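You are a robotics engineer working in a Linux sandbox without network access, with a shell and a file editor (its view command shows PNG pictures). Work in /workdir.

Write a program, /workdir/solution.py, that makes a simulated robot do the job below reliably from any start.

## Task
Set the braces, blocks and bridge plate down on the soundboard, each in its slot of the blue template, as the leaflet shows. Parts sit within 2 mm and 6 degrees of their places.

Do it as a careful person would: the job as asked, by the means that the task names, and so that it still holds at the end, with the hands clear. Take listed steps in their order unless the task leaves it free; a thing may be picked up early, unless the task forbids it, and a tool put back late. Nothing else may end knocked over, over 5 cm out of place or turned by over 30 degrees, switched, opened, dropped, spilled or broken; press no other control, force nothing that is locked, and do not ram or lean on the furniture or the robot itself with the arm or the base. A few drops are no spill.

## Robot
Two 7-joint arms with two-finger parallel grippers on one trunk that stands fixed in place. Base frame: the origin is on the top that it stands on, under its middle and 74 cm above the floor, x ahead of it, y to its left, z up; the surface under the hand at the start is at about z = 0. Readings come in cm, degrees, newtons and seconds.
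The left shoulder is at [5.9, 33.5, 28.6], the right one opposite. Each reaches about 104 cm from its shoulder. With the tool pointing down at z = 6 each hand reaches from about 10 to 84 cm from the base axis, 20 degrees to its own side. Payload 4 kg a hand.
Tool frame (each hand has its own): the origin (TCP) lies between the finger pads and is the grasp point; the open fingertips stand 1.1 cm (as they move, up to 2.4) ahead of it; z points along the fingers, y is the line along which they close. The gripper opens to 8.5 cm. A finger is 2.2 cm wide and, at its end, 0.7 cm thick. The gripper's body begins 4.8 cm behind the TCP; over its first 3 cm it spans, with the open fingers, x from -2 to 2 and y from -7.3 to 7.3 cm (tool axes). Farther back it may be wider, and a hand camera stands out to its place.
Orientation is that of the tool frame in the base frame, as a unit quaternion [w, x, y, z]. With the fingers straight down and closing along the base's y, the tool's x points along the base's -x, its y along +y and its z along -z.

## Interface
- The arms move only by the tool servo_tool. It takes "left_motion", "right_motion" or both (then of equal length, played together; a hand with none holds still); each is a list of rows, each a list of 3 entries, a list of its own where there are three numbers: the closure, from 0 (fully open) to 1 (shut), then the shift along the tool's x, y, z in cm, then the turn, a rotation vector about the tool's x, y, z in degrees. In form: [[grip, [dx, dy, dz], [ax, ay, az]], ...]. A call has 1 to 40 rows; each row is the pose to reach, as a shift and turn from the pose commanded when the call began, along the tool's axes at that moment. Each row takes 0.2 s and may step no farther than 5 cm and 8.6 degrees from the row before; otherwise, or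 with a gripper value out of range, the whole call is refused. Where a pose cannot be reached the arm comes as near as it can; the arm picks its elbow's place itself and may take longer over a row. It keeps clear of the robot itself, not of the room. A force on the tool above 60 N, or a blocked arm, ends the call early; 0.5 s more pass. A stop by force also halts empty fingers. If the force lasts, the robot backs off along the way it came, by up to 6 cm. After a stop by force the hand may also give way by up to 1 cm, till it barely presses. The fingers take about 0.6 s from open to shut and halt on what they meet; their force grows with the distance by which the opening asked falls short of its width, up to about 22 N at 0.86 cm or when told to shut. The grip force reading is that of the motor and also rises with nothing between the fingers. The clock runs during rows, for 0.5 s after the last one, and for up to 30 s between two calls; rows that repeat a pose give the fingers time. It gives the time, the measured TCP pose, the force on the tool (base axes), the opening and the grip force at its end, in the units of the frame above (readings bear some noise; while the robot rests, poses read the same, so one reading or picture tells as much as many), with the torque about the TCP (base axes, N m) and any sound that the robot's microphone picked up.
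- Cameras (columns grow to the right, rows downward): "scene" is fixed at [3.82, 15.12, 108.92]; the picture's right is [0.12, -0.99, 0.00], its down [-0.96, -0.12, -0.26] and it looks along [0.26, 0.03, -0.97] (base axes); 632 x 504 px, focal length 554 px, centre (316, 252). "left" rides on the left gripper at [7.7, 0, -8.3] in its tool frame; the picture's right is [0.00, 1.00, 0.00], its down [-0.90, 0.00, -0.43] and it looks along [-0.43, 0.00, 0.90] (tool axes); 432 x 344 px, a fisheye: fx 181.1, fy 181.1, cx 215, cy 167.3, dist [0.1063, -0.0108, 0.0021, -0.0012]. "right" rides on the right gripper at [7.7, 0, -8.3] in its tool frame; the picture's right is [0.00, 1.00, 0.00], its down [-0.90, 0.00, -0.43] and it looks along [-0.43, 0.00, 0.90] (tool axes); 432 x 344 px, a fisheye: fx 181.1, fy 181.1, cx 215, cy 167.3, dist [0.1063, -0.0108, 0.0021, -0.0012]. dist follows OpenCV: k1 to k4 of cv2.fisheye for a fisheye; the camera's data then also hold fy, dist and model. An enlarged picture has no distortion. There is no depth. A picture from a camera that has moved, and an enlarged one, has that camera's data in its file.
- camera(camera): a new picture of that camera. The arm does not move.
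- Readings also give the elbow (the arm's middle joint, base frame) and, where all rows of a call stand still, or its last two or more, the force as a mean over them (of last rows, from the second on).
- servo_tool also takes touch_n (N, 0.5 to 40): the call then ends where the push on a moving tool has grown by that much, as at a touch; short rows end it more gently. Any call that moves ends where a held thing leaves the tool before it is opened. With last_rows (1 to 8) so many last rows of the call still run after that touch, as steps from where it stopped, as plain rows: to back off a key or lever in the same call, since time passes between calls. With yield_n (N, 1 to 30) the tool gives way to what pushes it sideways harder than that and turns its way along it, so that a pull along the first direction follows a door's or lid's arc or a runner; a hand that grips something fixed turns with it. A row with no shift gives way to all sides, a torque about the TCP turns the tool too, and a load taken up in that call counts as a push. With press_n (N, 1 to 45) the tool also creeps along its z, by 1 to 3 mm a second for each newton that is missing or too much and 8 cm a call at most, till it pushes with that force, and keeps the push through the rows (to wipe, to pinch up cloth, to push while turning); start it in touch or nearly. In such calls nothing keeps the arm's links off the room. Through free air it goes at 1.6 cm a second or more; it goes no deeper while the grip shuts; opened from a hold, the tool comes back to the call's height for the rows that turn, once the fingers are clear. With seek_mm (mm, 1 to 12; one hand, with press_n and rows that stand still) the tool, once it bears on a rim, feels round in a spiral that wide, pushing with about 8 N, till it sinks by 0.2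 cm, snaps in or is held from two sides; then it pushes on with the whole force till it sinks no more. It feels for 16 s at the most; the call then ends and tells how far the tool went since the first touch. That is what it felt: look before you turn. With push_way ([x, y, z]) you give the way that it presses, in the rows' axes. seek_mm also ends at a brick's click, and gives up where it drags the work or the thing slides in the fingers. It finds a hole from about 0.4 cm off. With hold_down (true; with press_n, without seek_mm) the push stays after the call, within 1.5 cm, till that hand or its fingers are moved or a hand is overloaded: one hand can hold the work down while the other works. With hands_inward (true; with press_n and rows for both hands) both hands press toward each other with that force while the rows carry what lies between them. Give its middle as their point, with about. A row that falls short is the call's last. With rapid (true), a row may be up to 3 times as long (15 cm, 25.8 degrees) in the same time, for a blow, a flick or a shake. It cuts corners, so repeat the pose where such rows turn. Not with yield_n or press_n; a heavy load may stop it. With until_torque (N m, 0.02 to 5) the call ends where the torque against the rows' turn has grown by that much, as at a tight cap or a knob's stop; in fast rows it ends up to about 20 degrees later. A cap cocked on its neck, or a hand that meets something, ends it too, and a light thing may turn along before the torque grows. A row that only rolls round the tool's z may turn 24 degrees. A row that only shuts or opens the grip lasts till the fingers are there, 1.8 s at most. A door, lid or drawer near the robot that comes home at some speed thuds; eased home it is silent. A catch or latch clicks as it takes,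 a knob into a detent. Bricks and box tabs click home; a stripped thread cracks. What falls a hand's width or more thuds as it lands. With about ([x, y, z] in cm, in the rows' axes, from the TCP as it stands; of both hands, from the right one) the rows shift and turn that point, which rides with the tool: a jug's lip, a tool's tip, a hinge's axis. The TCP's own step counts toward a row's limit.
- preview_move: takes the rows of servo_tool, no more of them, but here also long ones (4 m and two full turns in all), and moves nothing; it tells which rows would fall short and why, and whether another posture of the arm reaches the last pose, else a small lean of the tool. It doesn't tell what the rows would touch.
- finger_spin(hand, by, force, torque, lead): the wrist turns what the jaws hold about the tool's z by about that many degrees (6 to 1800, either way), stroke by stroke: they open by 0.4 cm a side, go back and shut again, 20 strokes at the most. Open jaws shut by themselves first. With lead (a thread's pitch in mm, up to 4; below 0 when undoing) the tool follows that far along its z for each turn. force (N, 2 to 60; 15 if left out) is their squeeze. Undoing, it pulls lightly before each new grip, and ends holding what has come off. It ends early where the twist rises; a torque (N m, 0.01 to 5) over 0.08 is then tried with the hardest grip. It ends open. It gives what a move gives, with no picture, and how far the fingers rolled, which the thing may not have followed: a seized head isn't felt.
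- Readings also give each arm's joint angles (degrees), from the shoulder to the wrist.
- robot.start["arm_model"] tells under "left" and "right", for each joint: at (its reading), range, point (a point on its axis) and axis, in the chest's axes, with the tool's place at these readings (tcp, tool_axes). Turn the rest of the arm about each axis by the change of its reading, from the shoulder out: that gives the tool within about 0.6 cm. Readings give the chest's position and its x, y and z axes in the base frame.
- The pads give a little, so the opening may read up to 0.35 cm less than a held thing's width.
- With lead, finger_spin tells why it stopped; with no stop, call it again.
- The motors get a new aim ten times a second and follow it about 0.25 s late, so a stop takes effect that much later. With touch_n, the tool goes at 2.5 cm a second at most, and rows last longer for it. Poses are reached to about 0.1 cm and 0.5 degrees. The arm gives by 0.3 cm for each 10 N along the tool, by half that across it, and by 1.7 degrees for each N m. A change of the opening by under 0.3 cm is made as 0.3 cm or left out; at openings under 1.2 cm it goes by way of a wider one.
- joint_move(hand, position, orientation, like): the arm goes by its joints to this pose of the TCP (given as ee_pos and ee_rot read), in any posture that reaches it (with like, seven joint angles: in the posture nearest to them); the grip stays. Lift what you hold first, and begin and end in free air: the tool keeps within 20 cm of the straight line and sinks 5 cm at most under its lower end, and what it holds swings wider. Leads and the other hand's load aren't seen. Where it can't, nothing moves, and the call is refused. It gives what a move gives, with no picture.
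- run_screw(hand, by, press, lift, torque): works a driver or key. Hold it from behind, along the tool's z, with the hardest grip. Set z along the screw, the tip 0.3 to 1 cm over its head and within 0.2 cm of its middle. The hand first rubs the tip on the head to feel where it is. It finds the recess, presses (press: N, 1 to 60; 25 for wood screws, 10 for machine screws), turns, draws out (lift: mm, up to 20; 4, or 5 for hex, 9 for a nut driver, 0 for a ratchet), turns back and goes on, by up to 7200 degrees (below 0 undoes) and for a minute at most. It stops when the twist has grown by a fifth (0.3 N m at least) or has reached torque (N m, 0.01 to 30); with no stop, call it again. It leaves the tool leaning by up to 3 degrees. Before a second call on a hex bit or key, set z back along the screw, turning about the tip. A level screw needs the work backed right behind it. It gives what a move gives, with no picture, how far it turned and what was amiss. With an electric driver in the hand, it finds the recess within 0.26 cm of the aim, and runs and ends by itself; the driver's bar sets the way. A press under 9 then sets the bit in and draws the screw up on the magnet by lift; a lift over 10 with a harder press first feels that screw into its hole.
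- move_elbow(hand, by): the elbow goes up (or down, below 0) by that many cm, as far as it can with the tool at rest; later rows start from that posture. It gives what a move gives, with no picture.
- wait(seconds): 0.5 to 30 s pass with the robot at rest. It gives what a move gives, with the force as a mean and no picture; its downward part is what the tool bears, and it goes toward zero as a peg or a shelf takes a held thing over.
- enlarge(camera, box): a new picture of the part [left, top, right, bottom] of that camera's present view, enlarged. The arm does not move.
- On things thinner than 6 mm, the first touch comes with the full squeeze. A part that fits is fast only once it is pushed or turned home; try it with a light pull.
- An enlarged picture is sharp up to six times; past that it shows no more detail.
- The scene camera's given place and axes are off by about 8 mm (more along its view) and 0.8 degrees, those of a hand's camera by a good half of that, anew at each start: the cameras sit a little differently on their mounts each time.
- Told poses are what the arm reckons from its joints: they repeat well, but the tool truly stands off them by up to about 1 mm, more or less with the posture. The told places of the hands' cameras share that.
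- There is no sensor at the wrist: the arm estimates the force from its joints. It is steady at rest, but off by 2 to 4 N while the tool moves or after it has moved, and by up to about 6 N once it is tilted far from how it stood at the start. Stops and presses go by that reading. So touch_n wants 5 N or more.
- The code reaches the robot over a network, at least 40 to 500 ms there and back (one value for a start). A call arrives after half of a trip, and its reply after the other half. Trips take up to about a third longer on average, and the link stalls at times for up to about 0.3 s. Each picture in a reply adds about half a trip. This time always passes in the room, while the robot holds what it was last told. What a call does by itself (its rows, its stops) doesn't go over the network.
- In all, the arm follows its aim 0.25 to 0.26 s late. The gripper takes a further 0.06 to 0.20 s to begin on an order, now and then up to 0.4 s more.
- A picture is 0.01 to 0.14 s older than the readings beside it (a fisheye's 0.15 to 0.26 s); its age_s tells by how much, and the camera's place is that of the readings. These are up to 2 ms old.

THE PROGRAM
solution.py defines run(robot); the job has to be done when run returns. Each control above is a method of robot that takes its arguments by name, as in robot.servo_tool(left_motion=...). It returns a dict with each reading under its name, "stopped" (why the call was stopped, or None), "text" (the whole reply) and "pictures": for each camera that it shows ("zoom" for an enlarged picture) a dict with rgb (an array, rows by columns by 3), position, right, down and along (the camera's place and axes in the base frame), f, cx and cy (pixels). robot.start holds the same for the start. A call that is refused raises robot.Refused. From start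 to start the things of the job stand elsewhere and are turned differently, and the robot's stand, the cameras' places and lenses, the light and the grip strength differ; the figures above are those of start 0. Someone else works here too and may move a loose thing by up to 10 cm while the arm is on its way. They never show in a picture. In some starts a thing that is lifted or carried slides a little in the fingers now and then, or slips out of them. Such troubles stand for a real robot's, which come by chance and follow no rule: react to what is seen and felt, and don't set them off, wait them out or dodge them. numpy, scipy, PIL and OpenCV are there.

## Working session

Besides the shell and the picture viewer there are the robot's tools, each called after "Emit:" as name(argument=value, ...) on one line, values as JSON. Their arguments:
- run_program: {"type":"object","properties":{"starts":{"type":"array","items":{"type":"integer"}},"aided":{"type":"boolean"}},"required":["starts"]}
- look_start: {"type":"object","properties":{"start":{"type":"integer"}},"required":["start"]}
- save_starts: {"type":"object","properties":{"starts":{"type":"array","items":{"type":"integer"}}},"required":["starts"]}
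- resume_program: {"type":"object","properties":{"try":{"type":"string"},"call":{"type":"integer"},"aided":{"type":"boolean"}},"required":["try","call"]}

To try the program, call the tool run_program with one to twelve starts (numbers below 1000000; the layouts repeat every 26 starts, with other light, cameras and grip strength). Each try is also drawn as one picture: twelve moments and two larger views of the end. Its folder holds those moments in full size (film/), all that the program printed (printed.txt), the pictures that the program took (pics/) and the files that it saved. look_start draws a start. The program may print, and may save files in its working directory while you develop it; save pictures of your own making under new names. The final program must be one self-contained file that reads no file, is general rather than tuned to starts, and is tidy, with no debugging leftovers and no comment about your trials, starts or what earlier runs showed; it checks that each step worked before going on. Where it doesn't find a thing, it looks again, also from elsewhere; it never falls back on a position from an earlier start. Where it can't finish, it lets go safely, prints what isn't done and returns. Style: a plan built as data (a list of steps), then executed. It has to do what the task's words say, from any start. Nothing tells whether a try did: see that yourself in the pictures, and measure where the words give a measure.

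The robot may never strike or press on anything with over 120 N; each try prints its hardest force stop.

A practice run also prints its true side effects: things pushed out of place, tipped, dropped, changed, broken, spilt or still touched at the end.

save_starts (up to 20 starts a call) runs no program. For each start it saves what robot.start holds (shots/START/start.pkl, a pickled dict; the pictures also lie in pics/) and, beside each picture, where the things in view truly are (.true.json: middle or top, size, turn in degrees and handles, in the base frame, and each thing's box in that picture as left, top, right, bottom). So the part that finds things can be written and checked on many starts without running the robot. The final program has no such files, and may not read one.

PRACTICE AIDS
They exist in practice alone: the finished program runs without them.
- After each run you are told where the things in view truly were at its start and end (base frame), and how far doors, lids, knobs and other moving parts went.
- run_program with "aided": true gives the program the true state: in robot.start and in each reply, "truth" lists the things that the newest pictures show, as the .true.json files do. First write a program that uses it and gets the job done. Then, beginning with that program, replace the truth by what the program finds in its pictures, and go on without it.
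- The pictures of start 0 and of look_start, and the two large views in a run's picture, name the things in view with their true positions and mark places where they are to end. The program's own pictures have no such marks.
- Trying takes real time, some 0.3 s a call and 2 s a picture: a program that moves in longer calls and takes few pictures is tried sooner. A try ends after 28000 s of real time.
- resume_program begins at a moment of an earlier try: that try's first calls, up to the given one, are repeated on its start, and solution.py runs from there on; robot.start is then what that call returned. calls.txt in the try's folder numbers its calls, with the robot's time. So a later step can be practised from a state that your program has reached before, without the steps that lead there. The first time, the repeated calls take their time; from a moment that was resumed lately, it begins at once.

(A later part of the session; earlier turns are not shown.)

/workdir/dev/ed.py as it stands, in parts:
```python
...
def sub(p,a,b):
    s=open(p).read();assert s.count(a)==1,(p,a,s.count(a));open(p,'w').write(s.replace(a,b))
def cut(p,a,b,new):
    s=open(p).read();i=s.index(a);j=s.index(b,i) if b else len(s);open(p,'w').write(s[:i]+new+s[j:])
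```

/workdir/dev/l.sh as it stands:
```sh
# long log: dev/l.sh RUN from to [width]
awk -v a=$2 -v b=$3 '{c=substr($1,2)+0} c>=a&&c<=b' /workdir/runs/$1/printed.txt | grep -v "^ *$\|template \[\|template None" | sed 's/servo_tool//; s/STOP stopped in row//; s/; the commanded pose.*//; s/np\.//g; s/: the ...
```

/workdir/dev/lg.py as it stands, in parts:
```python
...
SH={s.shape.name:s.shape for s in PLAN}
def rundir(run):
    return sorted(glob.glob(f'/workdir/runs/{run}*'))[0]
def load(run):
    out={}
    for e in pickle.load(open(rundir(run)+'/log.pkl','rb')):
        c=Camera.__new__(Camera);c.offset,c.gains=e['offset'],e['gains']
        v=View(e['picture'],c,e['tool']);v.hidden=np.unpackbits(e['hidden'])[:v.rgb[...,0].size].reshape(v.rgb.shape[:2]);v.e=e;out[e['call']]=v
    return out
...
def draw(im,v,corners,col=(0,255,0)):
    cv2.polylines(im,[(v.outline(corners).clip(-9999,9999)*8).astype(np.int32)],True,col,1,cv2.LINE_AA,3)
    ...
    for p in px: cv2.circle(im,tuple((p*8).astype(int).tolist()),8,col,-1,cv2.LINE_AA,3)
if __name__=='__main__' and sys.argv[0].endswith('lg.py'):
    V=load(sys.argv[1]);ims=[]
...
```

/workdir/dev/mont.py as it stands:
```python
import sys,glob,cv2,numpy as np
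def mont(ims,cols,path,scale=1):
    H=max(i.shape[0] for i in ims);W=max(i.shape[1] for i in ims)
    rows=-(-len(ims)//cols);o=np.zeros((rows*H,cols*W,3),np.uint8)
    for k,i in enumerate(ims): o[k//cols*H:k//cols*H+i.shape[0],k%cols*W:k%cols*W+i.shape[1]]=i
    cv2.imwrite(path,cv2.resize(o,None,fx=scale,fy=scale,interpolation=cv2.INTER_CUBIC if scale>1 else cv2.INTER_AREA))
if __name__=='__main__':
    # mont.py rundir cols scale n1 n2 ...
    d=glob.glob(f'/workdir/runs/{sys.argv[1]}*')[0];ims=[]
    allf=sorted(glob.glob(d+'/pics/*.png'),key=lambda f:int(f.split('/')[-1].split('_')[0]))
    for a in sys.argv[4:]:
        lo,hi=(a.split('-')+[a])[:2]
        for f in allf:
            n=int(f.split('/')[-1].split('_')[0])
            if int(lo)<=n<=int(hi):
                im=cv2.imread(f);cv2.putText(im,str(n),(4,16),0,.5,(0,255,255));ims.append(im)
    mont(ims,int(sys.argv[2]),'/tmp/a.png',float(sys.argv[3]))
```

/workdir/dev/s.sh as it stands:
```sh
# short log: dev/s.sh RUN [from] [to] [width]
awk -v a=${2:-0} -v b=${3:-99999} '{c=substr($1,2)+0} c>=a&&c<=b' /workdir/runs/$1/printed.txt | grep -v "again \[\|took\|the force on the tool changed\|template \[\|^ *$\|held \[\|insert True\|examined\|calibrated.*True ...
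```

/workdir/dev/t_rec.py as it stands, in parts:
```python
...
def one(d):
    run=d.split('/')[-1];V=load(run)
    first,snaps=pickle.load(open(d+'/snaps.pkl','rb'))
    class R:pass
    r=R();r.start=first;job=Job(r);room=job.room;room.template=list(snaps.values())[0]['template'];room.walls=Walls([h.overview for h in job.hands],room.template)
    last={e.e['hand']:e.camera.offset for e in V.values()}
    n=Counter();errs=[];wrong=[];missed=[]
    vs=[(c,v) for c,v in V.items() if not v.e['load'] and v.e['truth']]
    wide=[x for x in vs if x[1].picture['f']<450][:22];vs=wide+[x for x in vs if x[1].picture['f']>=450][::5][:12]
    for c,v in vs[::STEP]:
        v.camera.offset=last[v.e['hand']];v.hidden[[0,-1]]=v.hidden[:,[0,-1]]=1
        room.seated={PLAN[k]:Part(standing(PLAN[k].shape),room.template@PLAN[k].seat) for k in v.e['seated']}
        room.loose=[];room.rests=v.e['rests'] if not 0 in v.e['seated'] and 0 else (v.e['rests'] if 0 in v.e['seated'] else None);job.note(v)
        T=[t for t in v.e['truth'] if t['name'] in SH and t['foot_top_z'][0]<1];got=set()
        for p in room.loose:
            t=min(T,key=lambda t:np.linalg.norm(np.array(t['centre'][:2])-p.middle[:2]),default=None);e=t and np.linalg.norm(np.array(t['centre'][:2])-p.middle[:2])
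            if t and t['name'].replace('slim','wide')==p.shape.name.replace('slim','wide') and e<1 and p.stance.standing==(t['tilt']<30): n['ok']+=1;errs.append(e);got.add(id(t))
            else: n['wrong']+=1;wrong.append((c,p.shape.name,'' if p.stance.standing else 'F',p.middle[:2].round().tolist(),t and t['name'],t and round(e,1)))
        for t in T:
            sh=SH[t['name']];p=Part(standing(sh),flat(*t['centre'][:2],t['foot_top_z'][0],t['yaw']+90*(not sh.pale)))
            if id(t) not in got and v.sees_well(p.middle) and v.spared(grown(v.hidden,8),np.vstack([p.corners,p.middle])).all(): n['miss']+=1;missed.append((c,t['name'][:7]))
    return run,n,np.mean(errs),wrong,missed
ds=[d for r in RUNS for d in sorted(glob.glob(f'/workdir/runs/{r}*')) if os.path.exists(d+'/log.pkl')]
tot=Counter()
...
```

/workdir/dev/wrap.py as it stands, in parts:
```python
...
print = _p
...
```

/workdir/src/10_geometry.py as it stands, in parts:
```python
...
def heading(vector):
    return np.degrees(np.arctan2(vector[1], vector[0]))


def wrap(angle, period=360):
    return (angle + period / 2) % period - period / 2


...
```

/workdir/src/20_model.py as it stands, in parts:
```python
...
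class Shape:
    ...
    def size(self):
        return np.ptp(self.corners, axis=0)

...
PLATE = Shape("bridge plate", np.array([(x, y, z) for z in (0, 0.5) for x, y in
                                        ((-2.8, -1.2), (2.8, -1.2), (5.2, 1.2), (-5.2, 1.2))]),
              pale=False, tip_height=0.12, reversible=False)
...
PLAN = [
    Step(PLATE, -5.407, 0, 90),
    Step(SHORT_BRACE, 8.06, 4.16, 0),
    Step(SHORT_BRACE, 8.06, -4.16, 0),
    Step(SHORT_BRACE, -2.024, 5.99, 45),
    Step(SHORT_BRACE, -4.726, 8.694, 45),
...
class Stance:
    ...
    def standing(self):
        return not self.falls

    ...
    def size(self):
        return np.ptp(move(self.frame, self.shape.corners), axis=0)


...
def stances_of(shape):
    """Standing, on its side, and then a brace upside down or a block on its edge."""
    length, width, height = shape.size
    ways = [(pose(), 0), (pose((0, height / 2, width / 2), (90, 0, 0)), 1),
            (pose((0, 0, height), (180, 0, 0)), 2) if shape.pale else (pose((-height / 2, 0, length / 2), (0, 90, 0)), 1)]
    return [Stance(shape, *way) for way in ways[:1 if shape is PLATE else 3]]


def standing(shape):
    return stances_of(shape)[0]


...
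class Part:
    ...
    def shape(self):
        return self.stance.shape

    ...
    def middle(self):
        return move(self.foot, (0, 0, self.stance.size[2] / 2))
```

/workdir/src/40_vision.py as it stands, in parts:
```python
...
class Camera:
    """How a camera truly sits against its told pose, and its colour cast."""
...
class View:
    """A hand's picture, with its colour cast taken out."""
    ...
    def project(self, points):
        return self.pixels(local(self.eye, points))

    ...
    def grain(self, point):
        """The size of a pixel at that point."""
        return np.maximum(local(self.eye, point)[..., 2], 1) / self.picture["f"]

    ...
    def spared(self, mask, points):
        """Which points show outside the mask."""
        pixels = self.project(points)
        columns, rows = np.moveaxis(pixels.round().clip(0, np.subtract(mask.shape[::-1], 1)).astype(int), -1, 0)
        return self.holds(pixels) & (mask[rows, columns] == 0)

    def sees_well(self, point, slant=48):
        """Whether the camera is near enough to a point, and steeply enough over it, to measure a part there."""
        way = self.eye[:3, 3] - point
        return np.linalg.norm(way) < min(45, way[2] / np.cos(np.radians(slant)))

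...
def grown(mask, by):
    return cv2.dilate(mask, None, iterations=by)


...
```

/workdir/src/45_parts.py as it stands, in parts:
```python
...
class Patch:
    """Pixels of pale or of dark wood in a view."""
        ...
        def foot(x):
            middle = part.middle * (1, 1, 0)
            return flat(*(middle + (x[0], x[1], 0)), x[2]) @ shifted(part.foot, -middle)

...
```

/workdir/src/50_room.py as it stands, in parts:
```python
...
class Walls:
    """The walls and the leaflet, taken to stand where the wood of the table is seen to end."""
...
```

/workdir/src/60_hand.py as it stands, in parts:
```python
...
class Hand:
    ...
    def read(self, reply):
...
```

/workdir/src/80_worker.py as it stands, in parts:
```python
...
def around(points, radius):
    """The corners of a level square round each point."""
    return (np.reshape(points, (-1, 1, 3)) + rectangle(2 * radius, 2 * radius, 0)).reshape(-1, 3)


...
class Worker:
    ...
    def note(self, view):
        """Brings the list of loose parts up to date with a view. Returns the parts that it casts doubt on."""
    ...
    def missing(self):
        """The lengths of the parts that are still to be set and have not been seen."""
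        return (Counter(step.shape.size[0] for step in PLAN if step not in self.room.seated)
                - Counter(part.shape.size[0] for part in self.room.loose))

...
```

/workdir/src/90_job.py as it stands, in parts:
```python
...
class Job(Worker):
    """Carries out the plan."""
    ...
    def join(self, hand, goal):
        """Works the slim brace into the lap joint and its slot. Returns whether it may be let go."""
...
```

View /tmp/a.png

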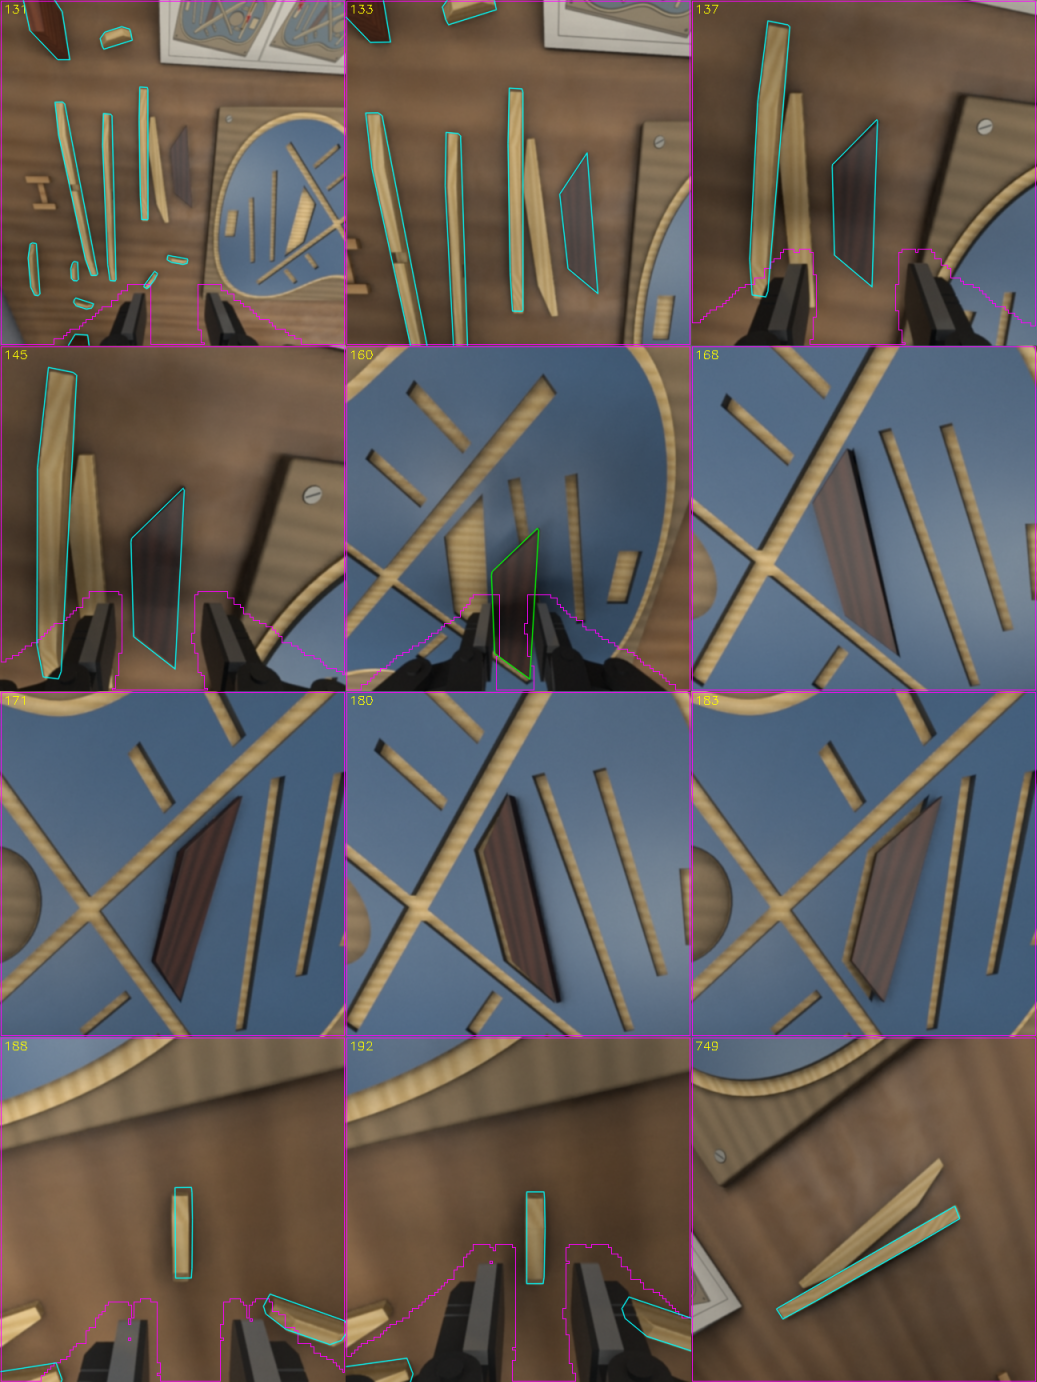

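```bash
cd /workdir; for d in runs/0[1-3][0-9]_*; do f=$d/printed.txt; awk '/STEP 1 /{exit} /seated\?|rub |insert /{printf "%s | ", substr($0, index($0,$3))}' $f | sed 's/np\.//g; s/insert True/I/g; s/ mm \[[^]]*\] deg//g; s/seated? //g; s/ dz \([-0-9.]*\) \[[^]]*\]/ dz\1/g' | cut -c1-170 | awk -v d=$(basename $d) 'length($0)>0{print d, $0}'; done | tail -62
```

```text
011_start0 I [-0.3  0.   0.8] dz-0.8 | I [-0.1 -0.4  0.5] dz-0.5 | 
014_start0 I [-0.3 -0.   0.7] dz-0.7 | True | True | 
015_start0 I [-0.1  0.5  0.9] dz-0.9 | True | True | 
015_start1 I [-0.1  0.   1.5] dz-1.5 | True | True | 
015_start5 I [-0.1  0.1  0.9] dz-0.9 | True | True | 
016_start0 I [0.  0.3 1.2] dz-1.2 | [True_] | [None] | 
016_start2 I [-0.8  0.3  1.1] dz-1.3 | [True_] | [None] | 
016_start3 I [-0.1  0.1  1.4] dz-1.4 | [True_] | [None] | 
016_start4 I [-0.3 -0.5  1.9] dz-1.9 | [True_] | [None] | 
017_start15 I [-0.3  0.1  1.4] dz-1.4 | [True_] | [None] | 
017_start2 I [ 0.1 -0.3  1.9] dz-1.7 | [True_] | [None] | 
017_start6 I [-0.   0.3  0.9] dz-0.9 | [True_] | [None] | 
017_start7 I [-0.2  0.4  1. ] dz-1.0 | [True_] | [None] | 
017_start8 I [ 0.2 -0.2  1.4] dz-1.4 | [True_] | [None] | 
017_start9 I [-0.5 -0.4  0.5] dz-0.5 | [True_] | [None] | 
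018_start7 I [-0.8 -0.2 -0.5] dz0.5 | [True_, True_] | 
018_start9 I [-0.4 -0.3  0.9] dz-0.9 | [True_, True_] | 
020_start7 I [ 0.3  0.1 -0.1] dz0.1 | [True_, True_] | I [-0.2 -0.  -0.1] dz0.1 | insert False [-0.7  2.3 -3.4] dz3.4 | insert False [-0.9  0.2 -2.1] dz2.1 | I [ 2.3  2.8 -1.4] dz1.
020_start9 I [-0.2 -0.1  0.6] dz-0.6 | [True_, True_] | I [ 0.1 -0.1  0.2] dz-0.2 | I [ 0.6 -0.3 -0.1] dz0.1 | I [-1.  -0.4  0.4] dz-0.4 | I [-0.9  0.   0. ] dz-0.0 | insert False [
021_start7 I [-0.6 -0.3 -0.1] dz0.1 | [True_, True_] | insert False [-0.6 -0.5 -5. ] dz5.0 | insert False [ 1.1  0.3 -1.9] dz1.9 | insert False [ 1.1  0.1 -6.6] dz6.6 | 
021_start9 I [-0.1  0.1  0.7] dz-0.7 | [True_, True_] | I [ 0.4 -0.4  0.2] dz-0.2 | insert False [-1.  -2.  -6.1] dz6.1 | insert False [ 0.  -0.1 -7.9] dz7.9 | 
022_start7 I [ 0.1 -0.2  0. ] dz-0.0 | [True_, True_] | 
023_start7 I [-1.6 -0.1 -1.1] dz1.1 | [True_, True_] | I [-0.4 -0.1  0.1] dz-0.1 | I [-0.1  0.  -0.7] dz0.7 | I [-0.6 -0.3 -0.6] dz0.6 | I [-0.1  0.4 -0.3] dz0.3 | I [-0.3 -0.2  0.1
023_start9 I [0.5 0.1 0.1] dz-0.1 | [True_, True_] | I [-0.4 -0.4  0.2] dz-0.2 | I [ 0.2 -0.4  0.3] dz-0.3 | I [-0.5 -0.6 -0.6] dz0.6 | I [-1.2  0.4 -0.5] dz0.5 | 
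024_start15 I [-1.   0.2  0.2] dz-0.2 | [True_, True_] | I [0.2 0.5 0.1] dz-0.1 | I [ 0.1 -0.  -0.4] dz0.4 | I [ 0.6  0.2 -0.1] dz0.1 | I [-0.1  0.3 -1.1] dz1.1 | I [-0.3  0.1 -0.1] 
024_start3 I [-0.1  0.4  1.5] dz-1.5 | [True_, True_] | 
024_start7 I [ 0.1  0.1 -0.1] dz0.1 | [True_, True_] | insert False [-0.7 -0.4 -2. ] dz2.0 | I [-0.5  0.5 -0.7] dz0.7 | I [-0.4 -0.6 -0.2] dz0.2 | insert False [ 0.2  0.4 -2.1] dz2.
024_start9 I [-0.  -1.6  1. ] dz-1.0 | [True_, True_] | I [ 0.  -0.2  0.2] dz-0.2 | I [-0.2 -0.5  0. ] dz-0.0 | I [-0.3 -0.3  0.3] dz-0.3 | I [-1.9  0.2 -0.6] dz0.6 | I [-0.3 -0.4 -
025_start15 I [0.1 0.5 1.2] dz-1.2 | [True_] | [None] | 
025_start2 I [-0.7 -0.3  0.6] dz-0.8 | [True_] | [None] | 
025_start3 I [ 0.1 -0.3  0.9] dz-0.9 | [True_] | [None] | 
025_start7 I [ 0.1 -0.4  0.9] dz-0.9 | [True_] | [None] | 
026_start10 I [ 0.2 -0.1  1.8] dz-1.8 | [True_] | [None] | 
026_start11 I [0.4 0.4 0.4] dz-0.4 | [True_] | [None] | 
026_start12 I [-0.2  0.1  0.7] dz-0.7 | [True_] | [None] | 
026_start13 I [0.  0.3 1.2] dz-1.2 | [True_] | [None] | 
026_start14 I [-0.1  0.1  1.2] dz-1.2 | [True_] | [None] | 
026_start16 I [-0.2 -0.2  0.7] dz-0.7 | [True_] | [None] | 
028_start10 I [-0.4  0.1 -0.2] dz0.2 | [True_, True_] | 
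030_start16 rub left [ 34.92 -18.41   4.53] [0.87 0.5  0.  ] | I [-0.1  0.5 -1.4] dz1.4 | [True_] | 
031_start17 I [-0.2 -0.3  0.7] dz-0.7 | [True_] | [None] | 
031_start18 rub left [41.13 10.14  3.23] [0. 1. 0.] | I [-0.2 -0.8  0.8] dz-0.8 | [True_] | [None] | 
031_start20 I [ 0.  -0.1  1.3] dz-1.3 | [True_] | [None] | 
032_start17 rub left [42.23 25.71  3.23] [-0.  -1.8  0. ] | I [-0.  -0.4  1.3] dz-1.3 | [True_] | [None] | 
032_start18 I [0.2 0.  0.8] dz-0.8 | [True_] | [None] | 
032_start19 I [0.4 0.3 2.6] dz-2.6 | [True_] | [None] | 
032_start21 I [-0.1  0.1  1. ] dz-1.0 | [True_] | [None] | 
033_start18 rub left [40.68  9.1   3.23] [0.  1.8 0. ] | I [0.5 0.3 0.7] dz-0.7 | [True_] | [None] | 
033_start19 rub left [49.15 27.58  3.23] [0.  1.8 0. ] | rub left [49.12 29.24  3.23] [1. 0. 0.] | 
033_start21 I [0.1 0.2 1.2] dz-1.2 | [True_] | [None] | 
034_start17 I [ 0.2 -0.6  0.6] dz-0.6 | [False_] | [None] | rub left [35.55  4.16  4.36] [ 0. -0.  0.] | [True_] | [None] | 
034_start19 I [ 0.1 -0.5  2.6] dz-2.6 | [True_] | [None] | 
034_start21 I [ 0.8 -0.1  0.7] dz-0.7 | [True_] | [None] | 
034_start22 I [0.3 0.2 0.6] dz-0.6 | [True_] | [None] | 
```

```bash
cd /workdir; for r in 031_start17 031_start18 031_start20 032_start17 032_start18 032_start19 032_start21 033_start18 033_start19 033_start21 034_start19 034_start21; do echo $r $(python3 dev/tr.py $r "bridge plate" | tail -2 | cut -d' ' -f1,4- | tr '\n' '|'); done; cat dev/tr.py
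```

```text
031_start17 234 [17.1, 5.8, 0.3] 0.0 tilt 0 [0.0, 0.5]|259 [35.7, 4.2, 1.7] -90.0 tilt 0 [1.5, 2.0]|
031_start18 93 [41.4, 11.1, 0.3] -86.0 tilt 0 [0.0, 0.5]|125 [35.7, -5.8, 1.7] -90.0 tilt 0 [1.5, 2.0]|
031_start20 7 [36.2, 34.9, 1.1] -91.0 tilt 0 [0.8, 1.3]|83 [35.7, -5.8, 1.7] -90.0 tilt 0 [1.5, 2.0]|
032_start17 162 [42.5, 24.4, 0.3] 84.0 tilt 180 [0.0, 0.5]|191 [35.7, 4.2, 1.7] -90.0 tilt 180 [1.5, 2.0]|
032_start18 92 [17.0, -3.0, 0.3] 0.0 tilt 0 [0.0, 0.5]|118 [35.7, -5.8, 1.7] -90.0 tilt 0 [1.5, 2.0]|
032_start19 7 [43.0, 32.3, 1.1] -78.0 tilt 0 [0.8, 1.3]|71 [35.7, -5.8, 1.7] -90.0 tilt 0 [1.5, 2.0]|
032_start21 7 [38.6, 42.8, 1.1] -93.0 tilt 0 [0.8, 1.3]|72 [35.7, 4.2, 1.7] -90.0 tilt 0 [1.5, 2.0]|
033_start18 91 [40.9, 11.1, 0.3] -88.0 tilt 0 [0.0, 0.5]|124 [35.7, -5.8, 1.7] -90.0 tilt 0 [1.5, 2.0]|
033_start19 220 [49.5, 29.3, 0.3] 64.0 tilt 180 [0.0, 0.5]|271 [50.3, 29.2, 0.3] 64.0 tilt 180 [0.0, 0.5]|
033_start21 7 [38.6, 42.8, 1.1] -93.0 tilt 0 [0.8, 1.3]|84 [35.7, 4.2, 1.7] -90.0 tilt 0 [1.5, 2.0]|
034_start19 7 [43.0, 32.3, 1.1] -78.0 tilt 0 [0.8, 1.3]|71 [35.8, -5.8, 1.7] -90.0 tilt 0 [1.5, 2.0]|
034_start21 132 [16.2, 2.6, 0.3] -12.0 tilt 0 [0.0, 0.5]|170 [35.7, 4.2, 1.7] -90.0 tilt 0 [1.5, 2.0]|
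# usage: tr.py RUN nameprefix [from to] -- true poses whenever they change
exec(open('/workdir/dev/lg.py').read().split("if __name__")[0])
V=load(sys.argv[1]);lo,hi=(int(sys.argv[3]),int(sys.argv[4])) if len(sys.argv)>4 else (0,9999);seen=set()
for c,v in V.items():
    for t in v.e['truth'] or []:
        k=(t['name'],*[round(x*2.5) for x in t['centre']],round(t['yaw']/4),round(t['tilt']/4))
        if t['name'].startswith(sys.argv[2]) and k not in seen and not (v.e['load'] and t['centre'][2]>4):
            seen.add(k)
            if lo<=c<=hi: print(c,t['name'][:9],t['centre'],t['yaw'],'tilt',t['tilt'],t['foot_top_z'])
```

```bash
cd /workdir; cp -r src /tmp/src_bak8; cat > dev/t_lost.py <<'E'
# usage: t_lost.py RUN... -- replays the views taken while a part was missing; one line per lost pose
exec(open('/workdir/dev/lg.py').read().split("if __name__")[0])
import os,time,multiprocessing as mp
cv2.setNumThreads(1)
def setup(run):
    d=rundir(run);V=load(run);first,snaps=pickle.load(open(d+'/snaps.pkl','rb'))
    class R:pass
    r=R();r.start=first;job=Job(r);room=job.room;room.template=list(snaps.values())[0]['template'];room.walls=Walls([h.overview for h in job.hands],room.template);job.begun=True
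    return job,V,min(snaps)
def state(job,v):
    room=job.room
    room.seated={PLAN[k]:Part(standing(PLAN[k].shape),room.template@PLAN[k].seat) for k in v.e['seated']}
    room.loose=[Part(stances_of(SH[n])[k],foot,kn) for n,f,k,foot,kn in v.e['loose']];room.rests=v.e['rests'];job.hints=[]
def one(run):
    job,V,c0=setup(run);room=job.room;res={};out=[]
    for c,v in V.items():
        if c<=c0 or v.e['load'] or not v.e['truth']: continue
        state(job,v)
        if not job.missing(): continue
        T=[t for t in v.e['truth'] if t['name'] in SH and SH[t['name']].size[0] in job.missing() and not any(p.shape.size[0]==SH[t['name']].size[0] and np.linalg.norm(p.middle[:2]-t['centre'][:2])<0.7 for p in room.parts)]
        T=[t for t in T if v.sees_well(np.array(t['centre'])) and v.spared(grown(v.hidden,5),around(t['centre'],1.5)).all()]
        keys=[(t['name'][:10],round(t['centre'][0]),round(t['centre'][1]),round(t['centre'][2],1),t['tilt']) for t in T]
        if not T or all(len(res.get(k,[]))>=int(os.environ.get('N',10)) for k in keys): continue
        old=list(room.loose);job.note(v)
        S=[p for p in room.loose if p not in old]
        for t,key in zip(T,keys):
            ce=np.array(t['centre']);p=min(S,key=lambda p:np.linalg.norm(p.middle[:2]-ce[:2]),default=None)
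            if p and np.linalg.norm(p.middle[:2]-ce[:2])<3:
                S.remove(p);ang=abs(wrap(heading(p.foot[:2,0])-t['yaw']-90*(not p.shape.pale),180))
                k='N' if p.shape.name.replace('slim','wide')!=t['name'].replace('slim','wide') else 'S' if p.stance.standing!=(t['tilt']<45) and p.shape is not PLATE else 'a' if ang>12 and p.shape.pale or np.linalg.norm(p.middle[:2]-ce[:2])>0.6 else '+'
            else: k='h' if any(np.linalg.norm(h[:,:2]-ce[:2],axis=1).min()<2.5 for h in job.hints) else '-'
            res.setdefault(key,[]).append((c,k))
        for p in S: res.setdefault('phantom',[]).append((c,p.shape.name[0]))
    return run,res
if __name__=='__main__' and sys.argv[0].endswith('t_lost.py'):
    runs=sorted(os.path.basename(d) for a in sys.argv[1:] for d in glob.glob(f'/workdir/runs/{a}*') if os.path.exists(d+'/snaps.pkl'))
    tot=Counter()
    for run,res in mp.Pool(min(len(runs),os.cpu_count())).imap(one,runs):
        for k,l in res.items():
            s=''.join(x for c,x in l);tot.update(s if k!='phantom' else 'P'*len(s))
            if os.environ.get('V') or k=='phantom' or s.count('+')<0.5*len(s): print(run,k,s,[c for c,x in l if x!='+'][:6])
    print(dict(tot))
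E
nproc; time timeout 550 python3 dev/t_lost.py 031 032 033 034
```

```text
2
031_start17 ('short brac', 42, 2, 2.2, 90) aaaahaaah+ [497, 499, 501, 503, 520, 522]
031_start17 ('short brac', 41, 0, 2.2, 90) hhhhhhhhh++++++++SS [497, 499, 501, 503, 520, 522]
031_start18 ('short brac', 34, -9, 2.2, 90) hhh+hhShhh [338, 341, 362, 367, 372, 375]
031_start19 phantom t [196]
032_start17 phantom tl [71, 71]
032_start17 ('short brac', 43, 23, 0.7, 180) S [226]
032_start18 ('wide cross', 40, 24, 0.8, 180) hhhhhhhhhh [455, 457, 460, 462, 465, 468]
032_start18 phantom l [477]
032_start19 ('short brac', 40, 9, 0.7, 0) hh+ [104, 158]
032_start19 ('short brac', 27, 11, 0.7, 180) S [190]
032_start19 ('short brac', 34, -9, 2.1, 180) h-h--h--+- [339, 342, 371, 374, 377, 380]
032_start19 phantom s [371]
032_start19 ('short brac', 34, -10, 2.1, 180) -hh--h-- [414, 417, 419, 422, 428, 436]
032_start19 ('short brac', 35, -10, 2.1, 180) -h+h- [463, 466, 471, 481]
032_start19 ('short brac', 28, -8, 2.2, 90) Sh+ [701, 704]
032_start21 ('short brac', 41, 1, 2.2, 90) hh+ [208, 212]
032_start21 phantom t [815]
033_start18 ('short brac', 34, -11, 2.5, 0) h+S [212, 222]
033_start18 ('short brac', 38, 21, 0.3, 90) hhhhhhhhhh [602, 605, 607, 610, 613, 619]
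033_start18 ('transverse', 34, -19, 3.6, 0) +hh+hhS [1150, 1153, 1159, 1161, 1166]
033_start18 ('short tone', 34, 1, 2.2, 0) hh [1395, 1397]
033_start21 ('wide cross', 36, 5, 2.4, 90) hhhhhh+ [415, 419, 423, 426, 429, 432]
033_start21 ('slim cross', 41, 13, 2.6, 0) +h-----hN- [555, 560, 565, 570, 573, 576]
033_start21 ('slim cross', 41, 12, 2.6, 0) hh---- [622, 624, 627, 632, 635, 640]
034_start17 ('long tone ', 42, 25, 0.3, 90) hh [82, 108]
034_start17 ('long tone ', 42, 26, 0.3, 90) hhhhhhhhhhhhhhhhhhhhhhh [131, 133, 137, 421, 424, 428]
034_start17 ('slim cross', 38, 22, 1.1, 84) hhhhhhhhhh [531, 533, 536, 538, 541, 543]
034_start19 ('short brac', 36, 10, 0.7, 180) S [193]
034_start19 ('short brac', 39, 9, 0.3, 90) hhhhhhhhhh [329, 331, 334, 337, 339, 342]
034_start21 ('short brac', 38, 8, 2.5, 0) hhhS [198, 202, 205, 208]
034_start21 ('short brac', 36, 7, 2.2, 91) hhhhhhhhhh [308, 312, 315, 318, 320, 323]
034_start22 phantom s [369]
034_start22 ('slim cross', 32, 14, 2.5, 1) hhhhhhhhhh [506, 509, 511, 518, 520, 523]
034_start22 ('slim cross', 32, 14, 2.1, 90) hhhhhhhhhh [572, 576, 579, 581, 584, 586]
034_start22 ('slim cross', 33, 13, 2.1, 90) hhhhhhhhhh [1453, 1455, 1460, 1462, 1467, 1469]
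{'+': 186, 'h': 166, 'a': 10, 'S': 14, 'P': 7, '-': 24, 'N': 2}
real	2m27.391s
user	3m10.509s
sys	0m4.623s
```

```bash
cd /workdir; cat > dev/t_see.py <<'E'
# usage: t_see.py RUN:call:x,y ... -- crop + mask + what recognition makes of it
exec(open('/workdir/dev/t_lost.py').read().split("if __name__=='__main__' and sys.argv[0].endswith('t_lost.py')")[0])
ims=[];cache={}
for a in sys.argv[1:]:
    run,c,xy=a.split(':');c=int(c);xy=np.array([float(x) for x in xy.split(',')])
    if run not in cache: cache[run]=setup(run)
    job,V,_=cache[run];v=V[c];state(job,v);room=job.room
    t=min((t for t in v.e['truth'] if t['name'] in SH),key=lambda t:np.linalg.norm(t['centre'][:2]-xy));sh=SH[t['name']]
    seen=[];old=Patch.recognised
    def rec(p,*a,**k):
        r=old(p,*a,**k);seen.append((p,r));return r
    Patch.recognised=rec;before=list(room.loose);job.note(v);Patch.recognised=old
    ce=v.project(np.array(t['centre']));rad=int(min(170,max(45,(sh.size.max()/2+2.5)/v.grain(np.array(t['centre'])))))
    im=img(v);ov=im.copy()
    near=[(p,r) for p,r in seen if p.pale==sh.pale and np.linalg.norm(p.pixels-ce,axis=1).min()<rad]
    if near: ov[near[0][0].clear==0]//=2
    for k,(p,r) in enumerate(near): ov[p.mask>0]=[(0,0,255),(0,200,255),(255,0,255),(0,255,0),(255,128,0)][k%5]
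    for p in room.loose:
        if p not in before: draw(ov,v,p.corners,(255,255,255));draw(im,v,p.corners,(0,255,0))
    M=np.float32([[130/rad,0,130-ce[0]*130/rad],[0,130/rad,130-ce[1]*130/rad]])
    pair=[cv2.warpAffine(x,M,(260,260),flags=cv2.INTER_LINEAR) for x in (im,ov)]
    cv2.putText(pair[0],f'{run[:3]}_{run[9:]}:{c}',(3,14),0,.45,(0,255,255));ims.append(np.hstack(pair))
mont(ims,3,'/tmp/a.png',1.0)
E
python3 dev/t_see.py 031_start17:497:41,0 031_start17:520:41,0 031_start18:338:34,-9 032_start18:457:40,24 032_start19:339:34,-9 032_start19:371:34,-9 033_start18:605:38,21 033_start21:419:36,5 033_start21:560:41,13 033_start21:565:41,13 034_start17:533:38,22 034_start19:331:39,9 034_start21:202:38,8 034_start21:312:36,7 034_start22:509:32,14 034_start22:576:32,14 034_start22:1455:33,13 033_start18:1395:34,1
```

```text
bash: 10204 Killed                     python3 dev/t_see.py 031_start17:497:41,0 031_start17:520:41,0 031_start18:338:34,-9 032_start18:457:40,24 032_start19:339:34,-9 032_start19:371:34,-9 033_start18:605:38,21 033_start21:419:36,5 033_start21:560:41,13 033_start21:565:41,13 034_start17:533:38,22 034_start19:331:39,9 034_start21:202:38,8 034_start21:312:36,7 034_start22:509:32,14 034_start22:576:32,14 034_start22:1455:33,13 033_start18:1395:34,1
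```

View /tmp/a.png

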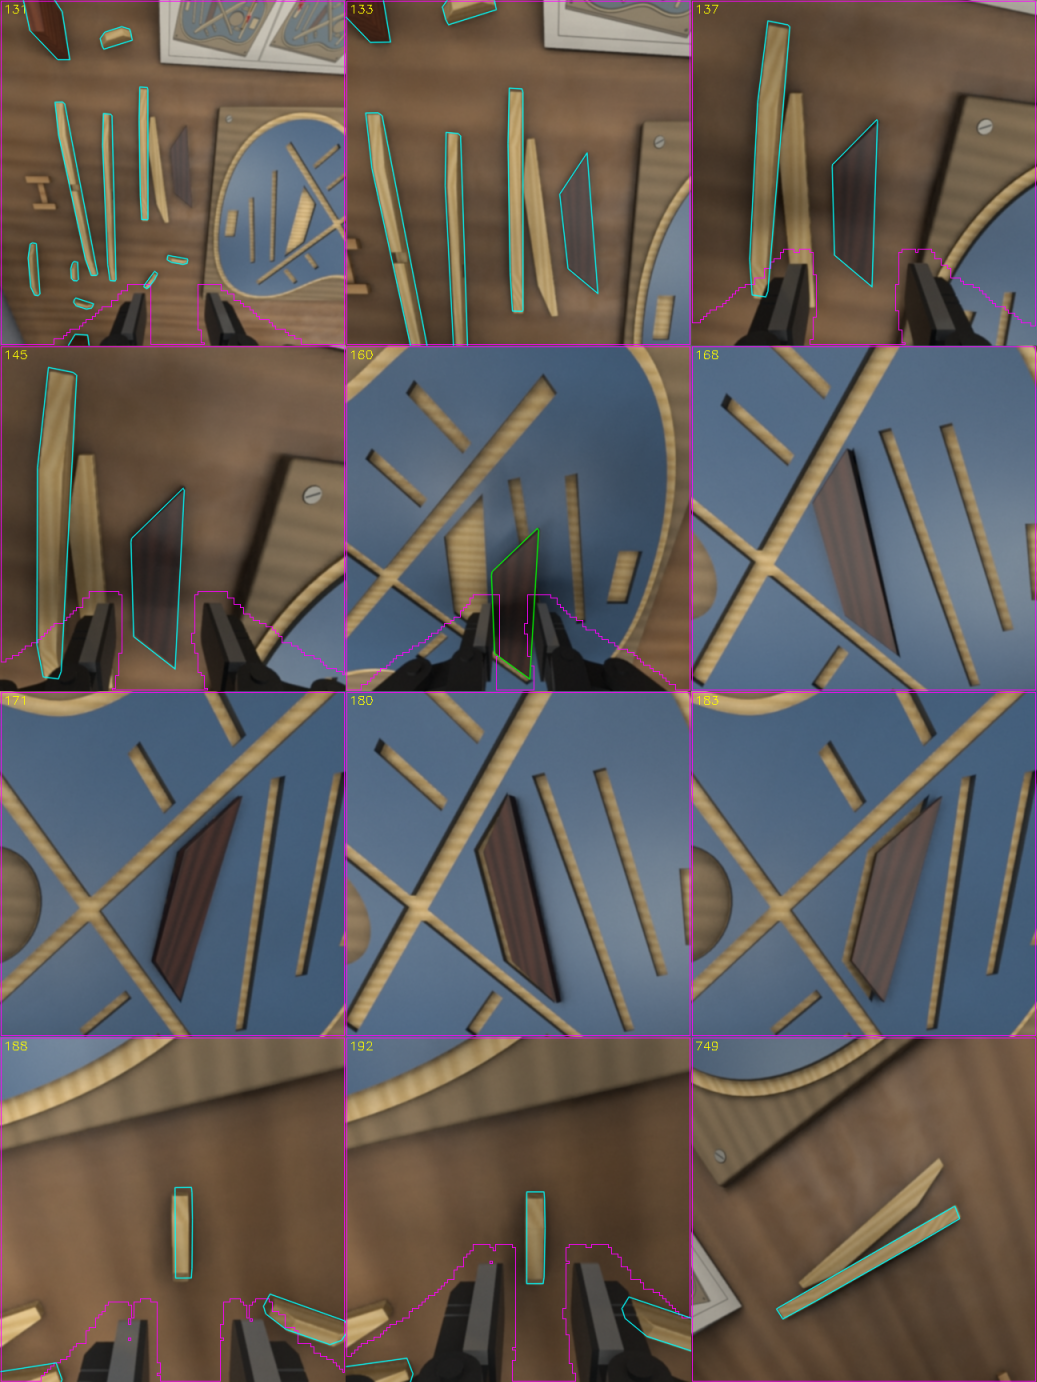

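```bash
cd /workdir; cat > dev/mk_lost.py <<'E'
# usage: mk_lost.py RUN... -- keeps up to 8 views per lost pose in dev/lost/RUN.pkl
exec(open('/workdir/dev/t_lost.py').read().split("def one(run)")[0].replace("def setup(run)","def _unused(run)"))
os.makedirs('/workdir/dev/lost',exist_ok=True)
for run in sorted(os.path.basename(d) for a in sys.argv[1:] for d in glob.glob(f'/workdir/runs/{a}*') if os.path.exists(d+'/snaps.pkl')):
    d=rundir(run);first,snaps=pickle.load(open(d+'/snaps.pkl','rb'))
    if not snaps: continue
    class R:pass
    r=R();r.start=first;job=Job(r);room=job.room;room.template=list(snaps.values())[0]['template'];res=Counter();keep=[]
    for e in pickle.load(open(d+'/log.pkl','rb')):
        if e['call']<=min(snaps) or e['load'] or not e['truth']: continue
        v=view_of(e);state(job,v);T,keys=lost_in(job,v)
        if T and any(res[k]<8 for k in keys): res.update(keys);keep.append(e)
    if keep: pickle.dump((first,room.template,keep),open(f'/workdir/dev/lost/{run}.pkl','wb'))
    print(run,len(keep))
E
python3 - <<'E'
exec(open('/workdir/dev/ed.py').read())
p='/workdir/dev/t_lost.py'
cut(p,"def setup(run)","def state(",'''def view_of(e):
    c=Camera.__new__(Camera);c.offset,c.gains=e['offset'],e['gains']
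    v=View(e['picture'],c,e['tool']);v.hidden=np.unpackbits(e['hidden'])[:v.rgb[...,0].size].reshape(v.rgb.shape[:2]);v.e=e;return v
def lost_in(job,v):
    room=job.room
    T=[t for t in v.e['truth'] if t['name'] in SH and SH[t['name']].size[0] in job.missing() and not any(p.shape.size[0]==SH[t['name']].size[0] and np.linalg.norm(p.middle[:2]-t['centre'][:2])<0.7 for p in room.parts)]
    T=[t for t in T if v.sees_well(np.array(t['centre'])) and v.spared(grown(v.hidden,5),around(t['centre'],1.5)).all()]
    return T,[(t['name'][:10],round(t['centre'][0]),round(t['centre'][1]),round(t['centre'][2],1),t['tilt']) for t in T]
def setup(run):
    first,template,keep=pickle.load(open(f'/workdir/dev/lost/{run}.pkl','rb'))
    class R:pass
    r=R();r.start=first;job=Job(r);room=job.room;room.template=template;room.walls=Walls([h.overview for h in job.hands],room.template);job.begun=True
    return job,{e['call']:view_of(e) for e in keep},0
''')
cut(p,"        if not job.missing(): continue","        old=list","        T,keys=lost_in(job,v)\n")
sub(p,"os.path.basename(d) for a in sys.argv[1:] for d in glob.glob(f'/workdir/runs/{a}*') if os.path.exists(d+'/snaps.pkl'))\n    tot","os.path.basename(d)[:-4] for a in sys.argv[1:] or [''] for d in glob.glob(f'/workdir/dev/lost/{a}*'))\n    tot")
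E
cat dev/ed.py; timeout 500 python3 dev/mk_lost.py 029 030 031 032 033 034 026 025 | tr '\n' ' '; du -sh dev/lost; free -g | head -2
```

```text
P='/workdir/src/';J=P+'90_job.py'
def sub(p,a,b):
    s=open(p).read();assert s.count(a)==1,(p,a,s.count(a));open(p,'w').write(s.replace(a,b))
def cut(p,a,b,new):
    s=open(p).read();i=s.index(a);j=s.index(b,i) if b else len(s);open(p,'w').write(s[:i]+new+s[j:])
025_start15 6 025_start2 7 025_start3 0 025_start7 0 026_start10 1 026_start11 2 026_start12 1 026_start13 3 026_start14 0 026_start16 3 029_start16 0 030_start16 3 031_start17 46 031_start18 15 031_start19 10 031_start20 5 032_start17 19 032_start18 15 032_start19 33 032_start21 14 033_start17 4 033_start18 43 033_start19 14 033_start21 25 034_start17 23 034_start19 13 034_start21 18 034_start22 27 239M	dev/lost
               total        used        free      shared  buff/cache   available
Mem:               3           0           0           0           2           3
```

```bash
cd /workdir; python3 dev/t_see.py 031_start17:497:41,0 031_start17:520:41,0 031_start18:338:34,-9 032_start18:457:40,24 032_start19:339:34,-9 032_start19:371:34,-9 033_start18:605:38,21 033_start21:419:36,5 033_start21:560:41,13 033_start21:565:41,13 034_start17:533:38,22 034_start19:331:39,9 034_start21:202:38,8 034_start21:312:36,7 034_start22:509:32,14 034_start22:576:32,14 034_start22:1455:33,13 033_start18:1395:34,1
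```

```text
(no output)
```

View /tmp/a.png

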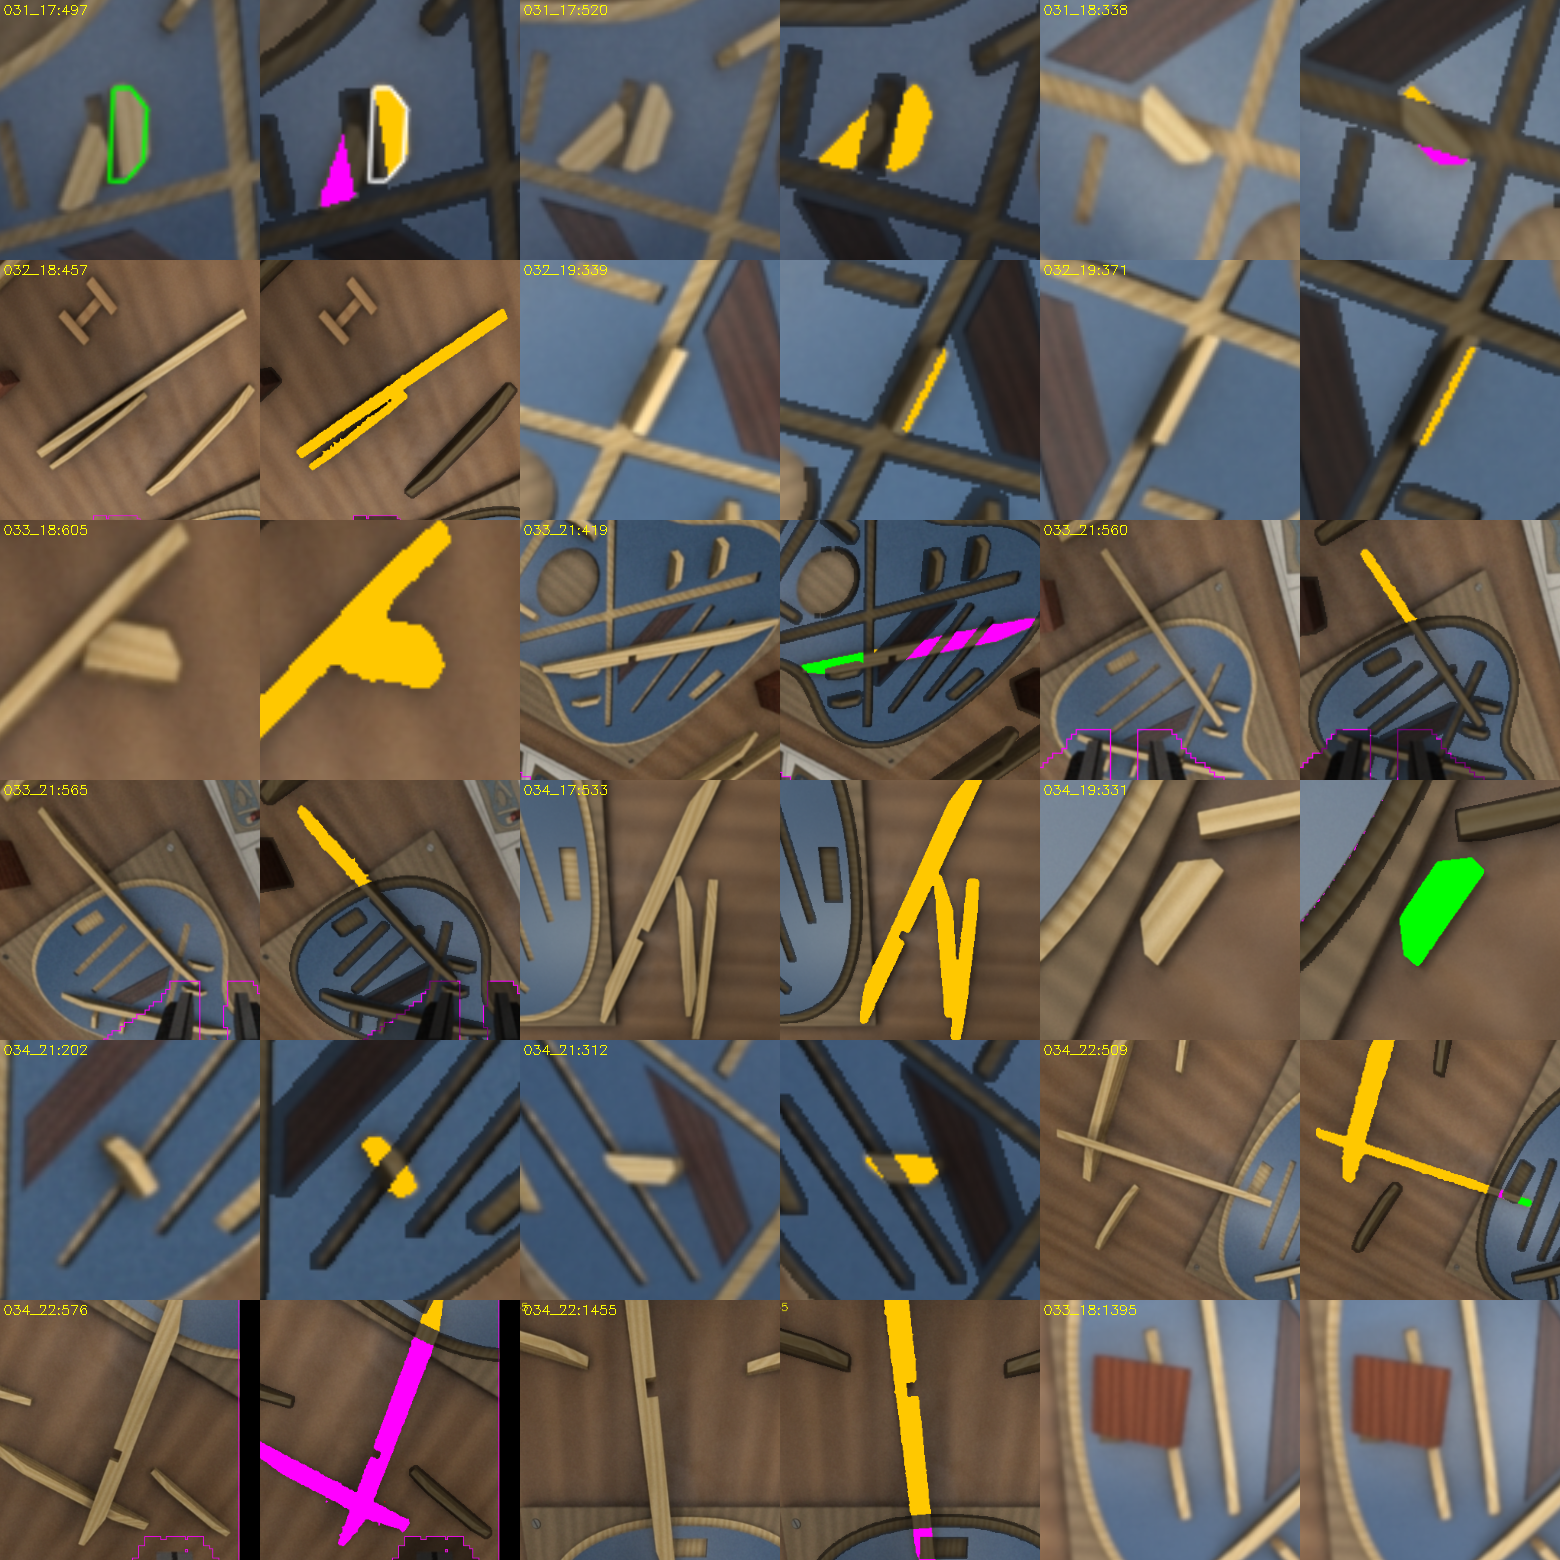

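```bash
cd /workdir; python3 - <<'E'
import pickle,glob,numpy as np,os
for d in sorted(glob.glob('runs/02[56]*')+glob.glob('runs/03[1-4]*')+glob.glob('runs/01[67]*')):
    if not os.path.exists(d+'/ang.pkl'): continue
    A=pickle.load(open(d+'/ang.pkl','rb'))
    L=np.array([a[2]['left_joint angles'] for a in A if a[2]['left_joint angles']]);R=np.array([a[2]['right_joint angles'] for a in A if a[2]['right_joint angles']])
    print(d[5:],int(L[:,0].min()),int(L[:,0].max()),'|',int(R[:,0].min()),int(R[:,0].max()),end='   ;  ')
E
sh dev/l.sh 034_start19 185 200
```

```text
031_start17 -77 153 | 0 100   ;  031_start18 -39 164 | -162 160   ;  031_start19 -48 68 | -1 52   ;  031_start20 -4 86 | -1 52   ;  032_start17 -77 157 | -12 79   ;  032_start18 -40 83 | -4 76   ;  032_start19 -48 77 | -45 105   ;  032_start21 -42 83 | -12 79   ;  033_start17 -77 63 | 0 59   ;  033_start18 -40 83 | -16 97   ;  033_start19 -48 68 | -1 51   ;  033_start21 -168 161 | -160 160   ;  034_start17 -166 169 | -162 162   ;  034_start19 -150 160 | -164 167   ;  034_start21 -167 165 | -161 157   ;  034_start22 -39 167 | -167 162   ;  [185 180s]    overview ?+
[189 183s]    overview +?
[189 183s] STEP 2 short brace 11
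[193 187s]    discovered short brace [35.97  9.85  0.  ] 130.1 0.87
[193 187s]    discovered short brace [40.06  8.78  0.  ] 14.2 0.83
[193 187s]    examined [32.53  3.45] 13 []
[195 192s] take short brace [39.87 38.19  0.  ] 116.6 left cost 0.0 lean [0. 0.] x -0.0 open 2.0
[197 193s]    again [-0.1 -1.5  0. ] mm [ 0.    0.   -2.64] deg
[197 193s] Trouble: there is no room for the fingers at the short brace.
[197 193s] STEP 2 short brace 13
[199 198s] take short brace [40.01 38.25  0.  ] 114.0 left cost 0.2 lean [0. 0.] x -0.5 open 2.0
```

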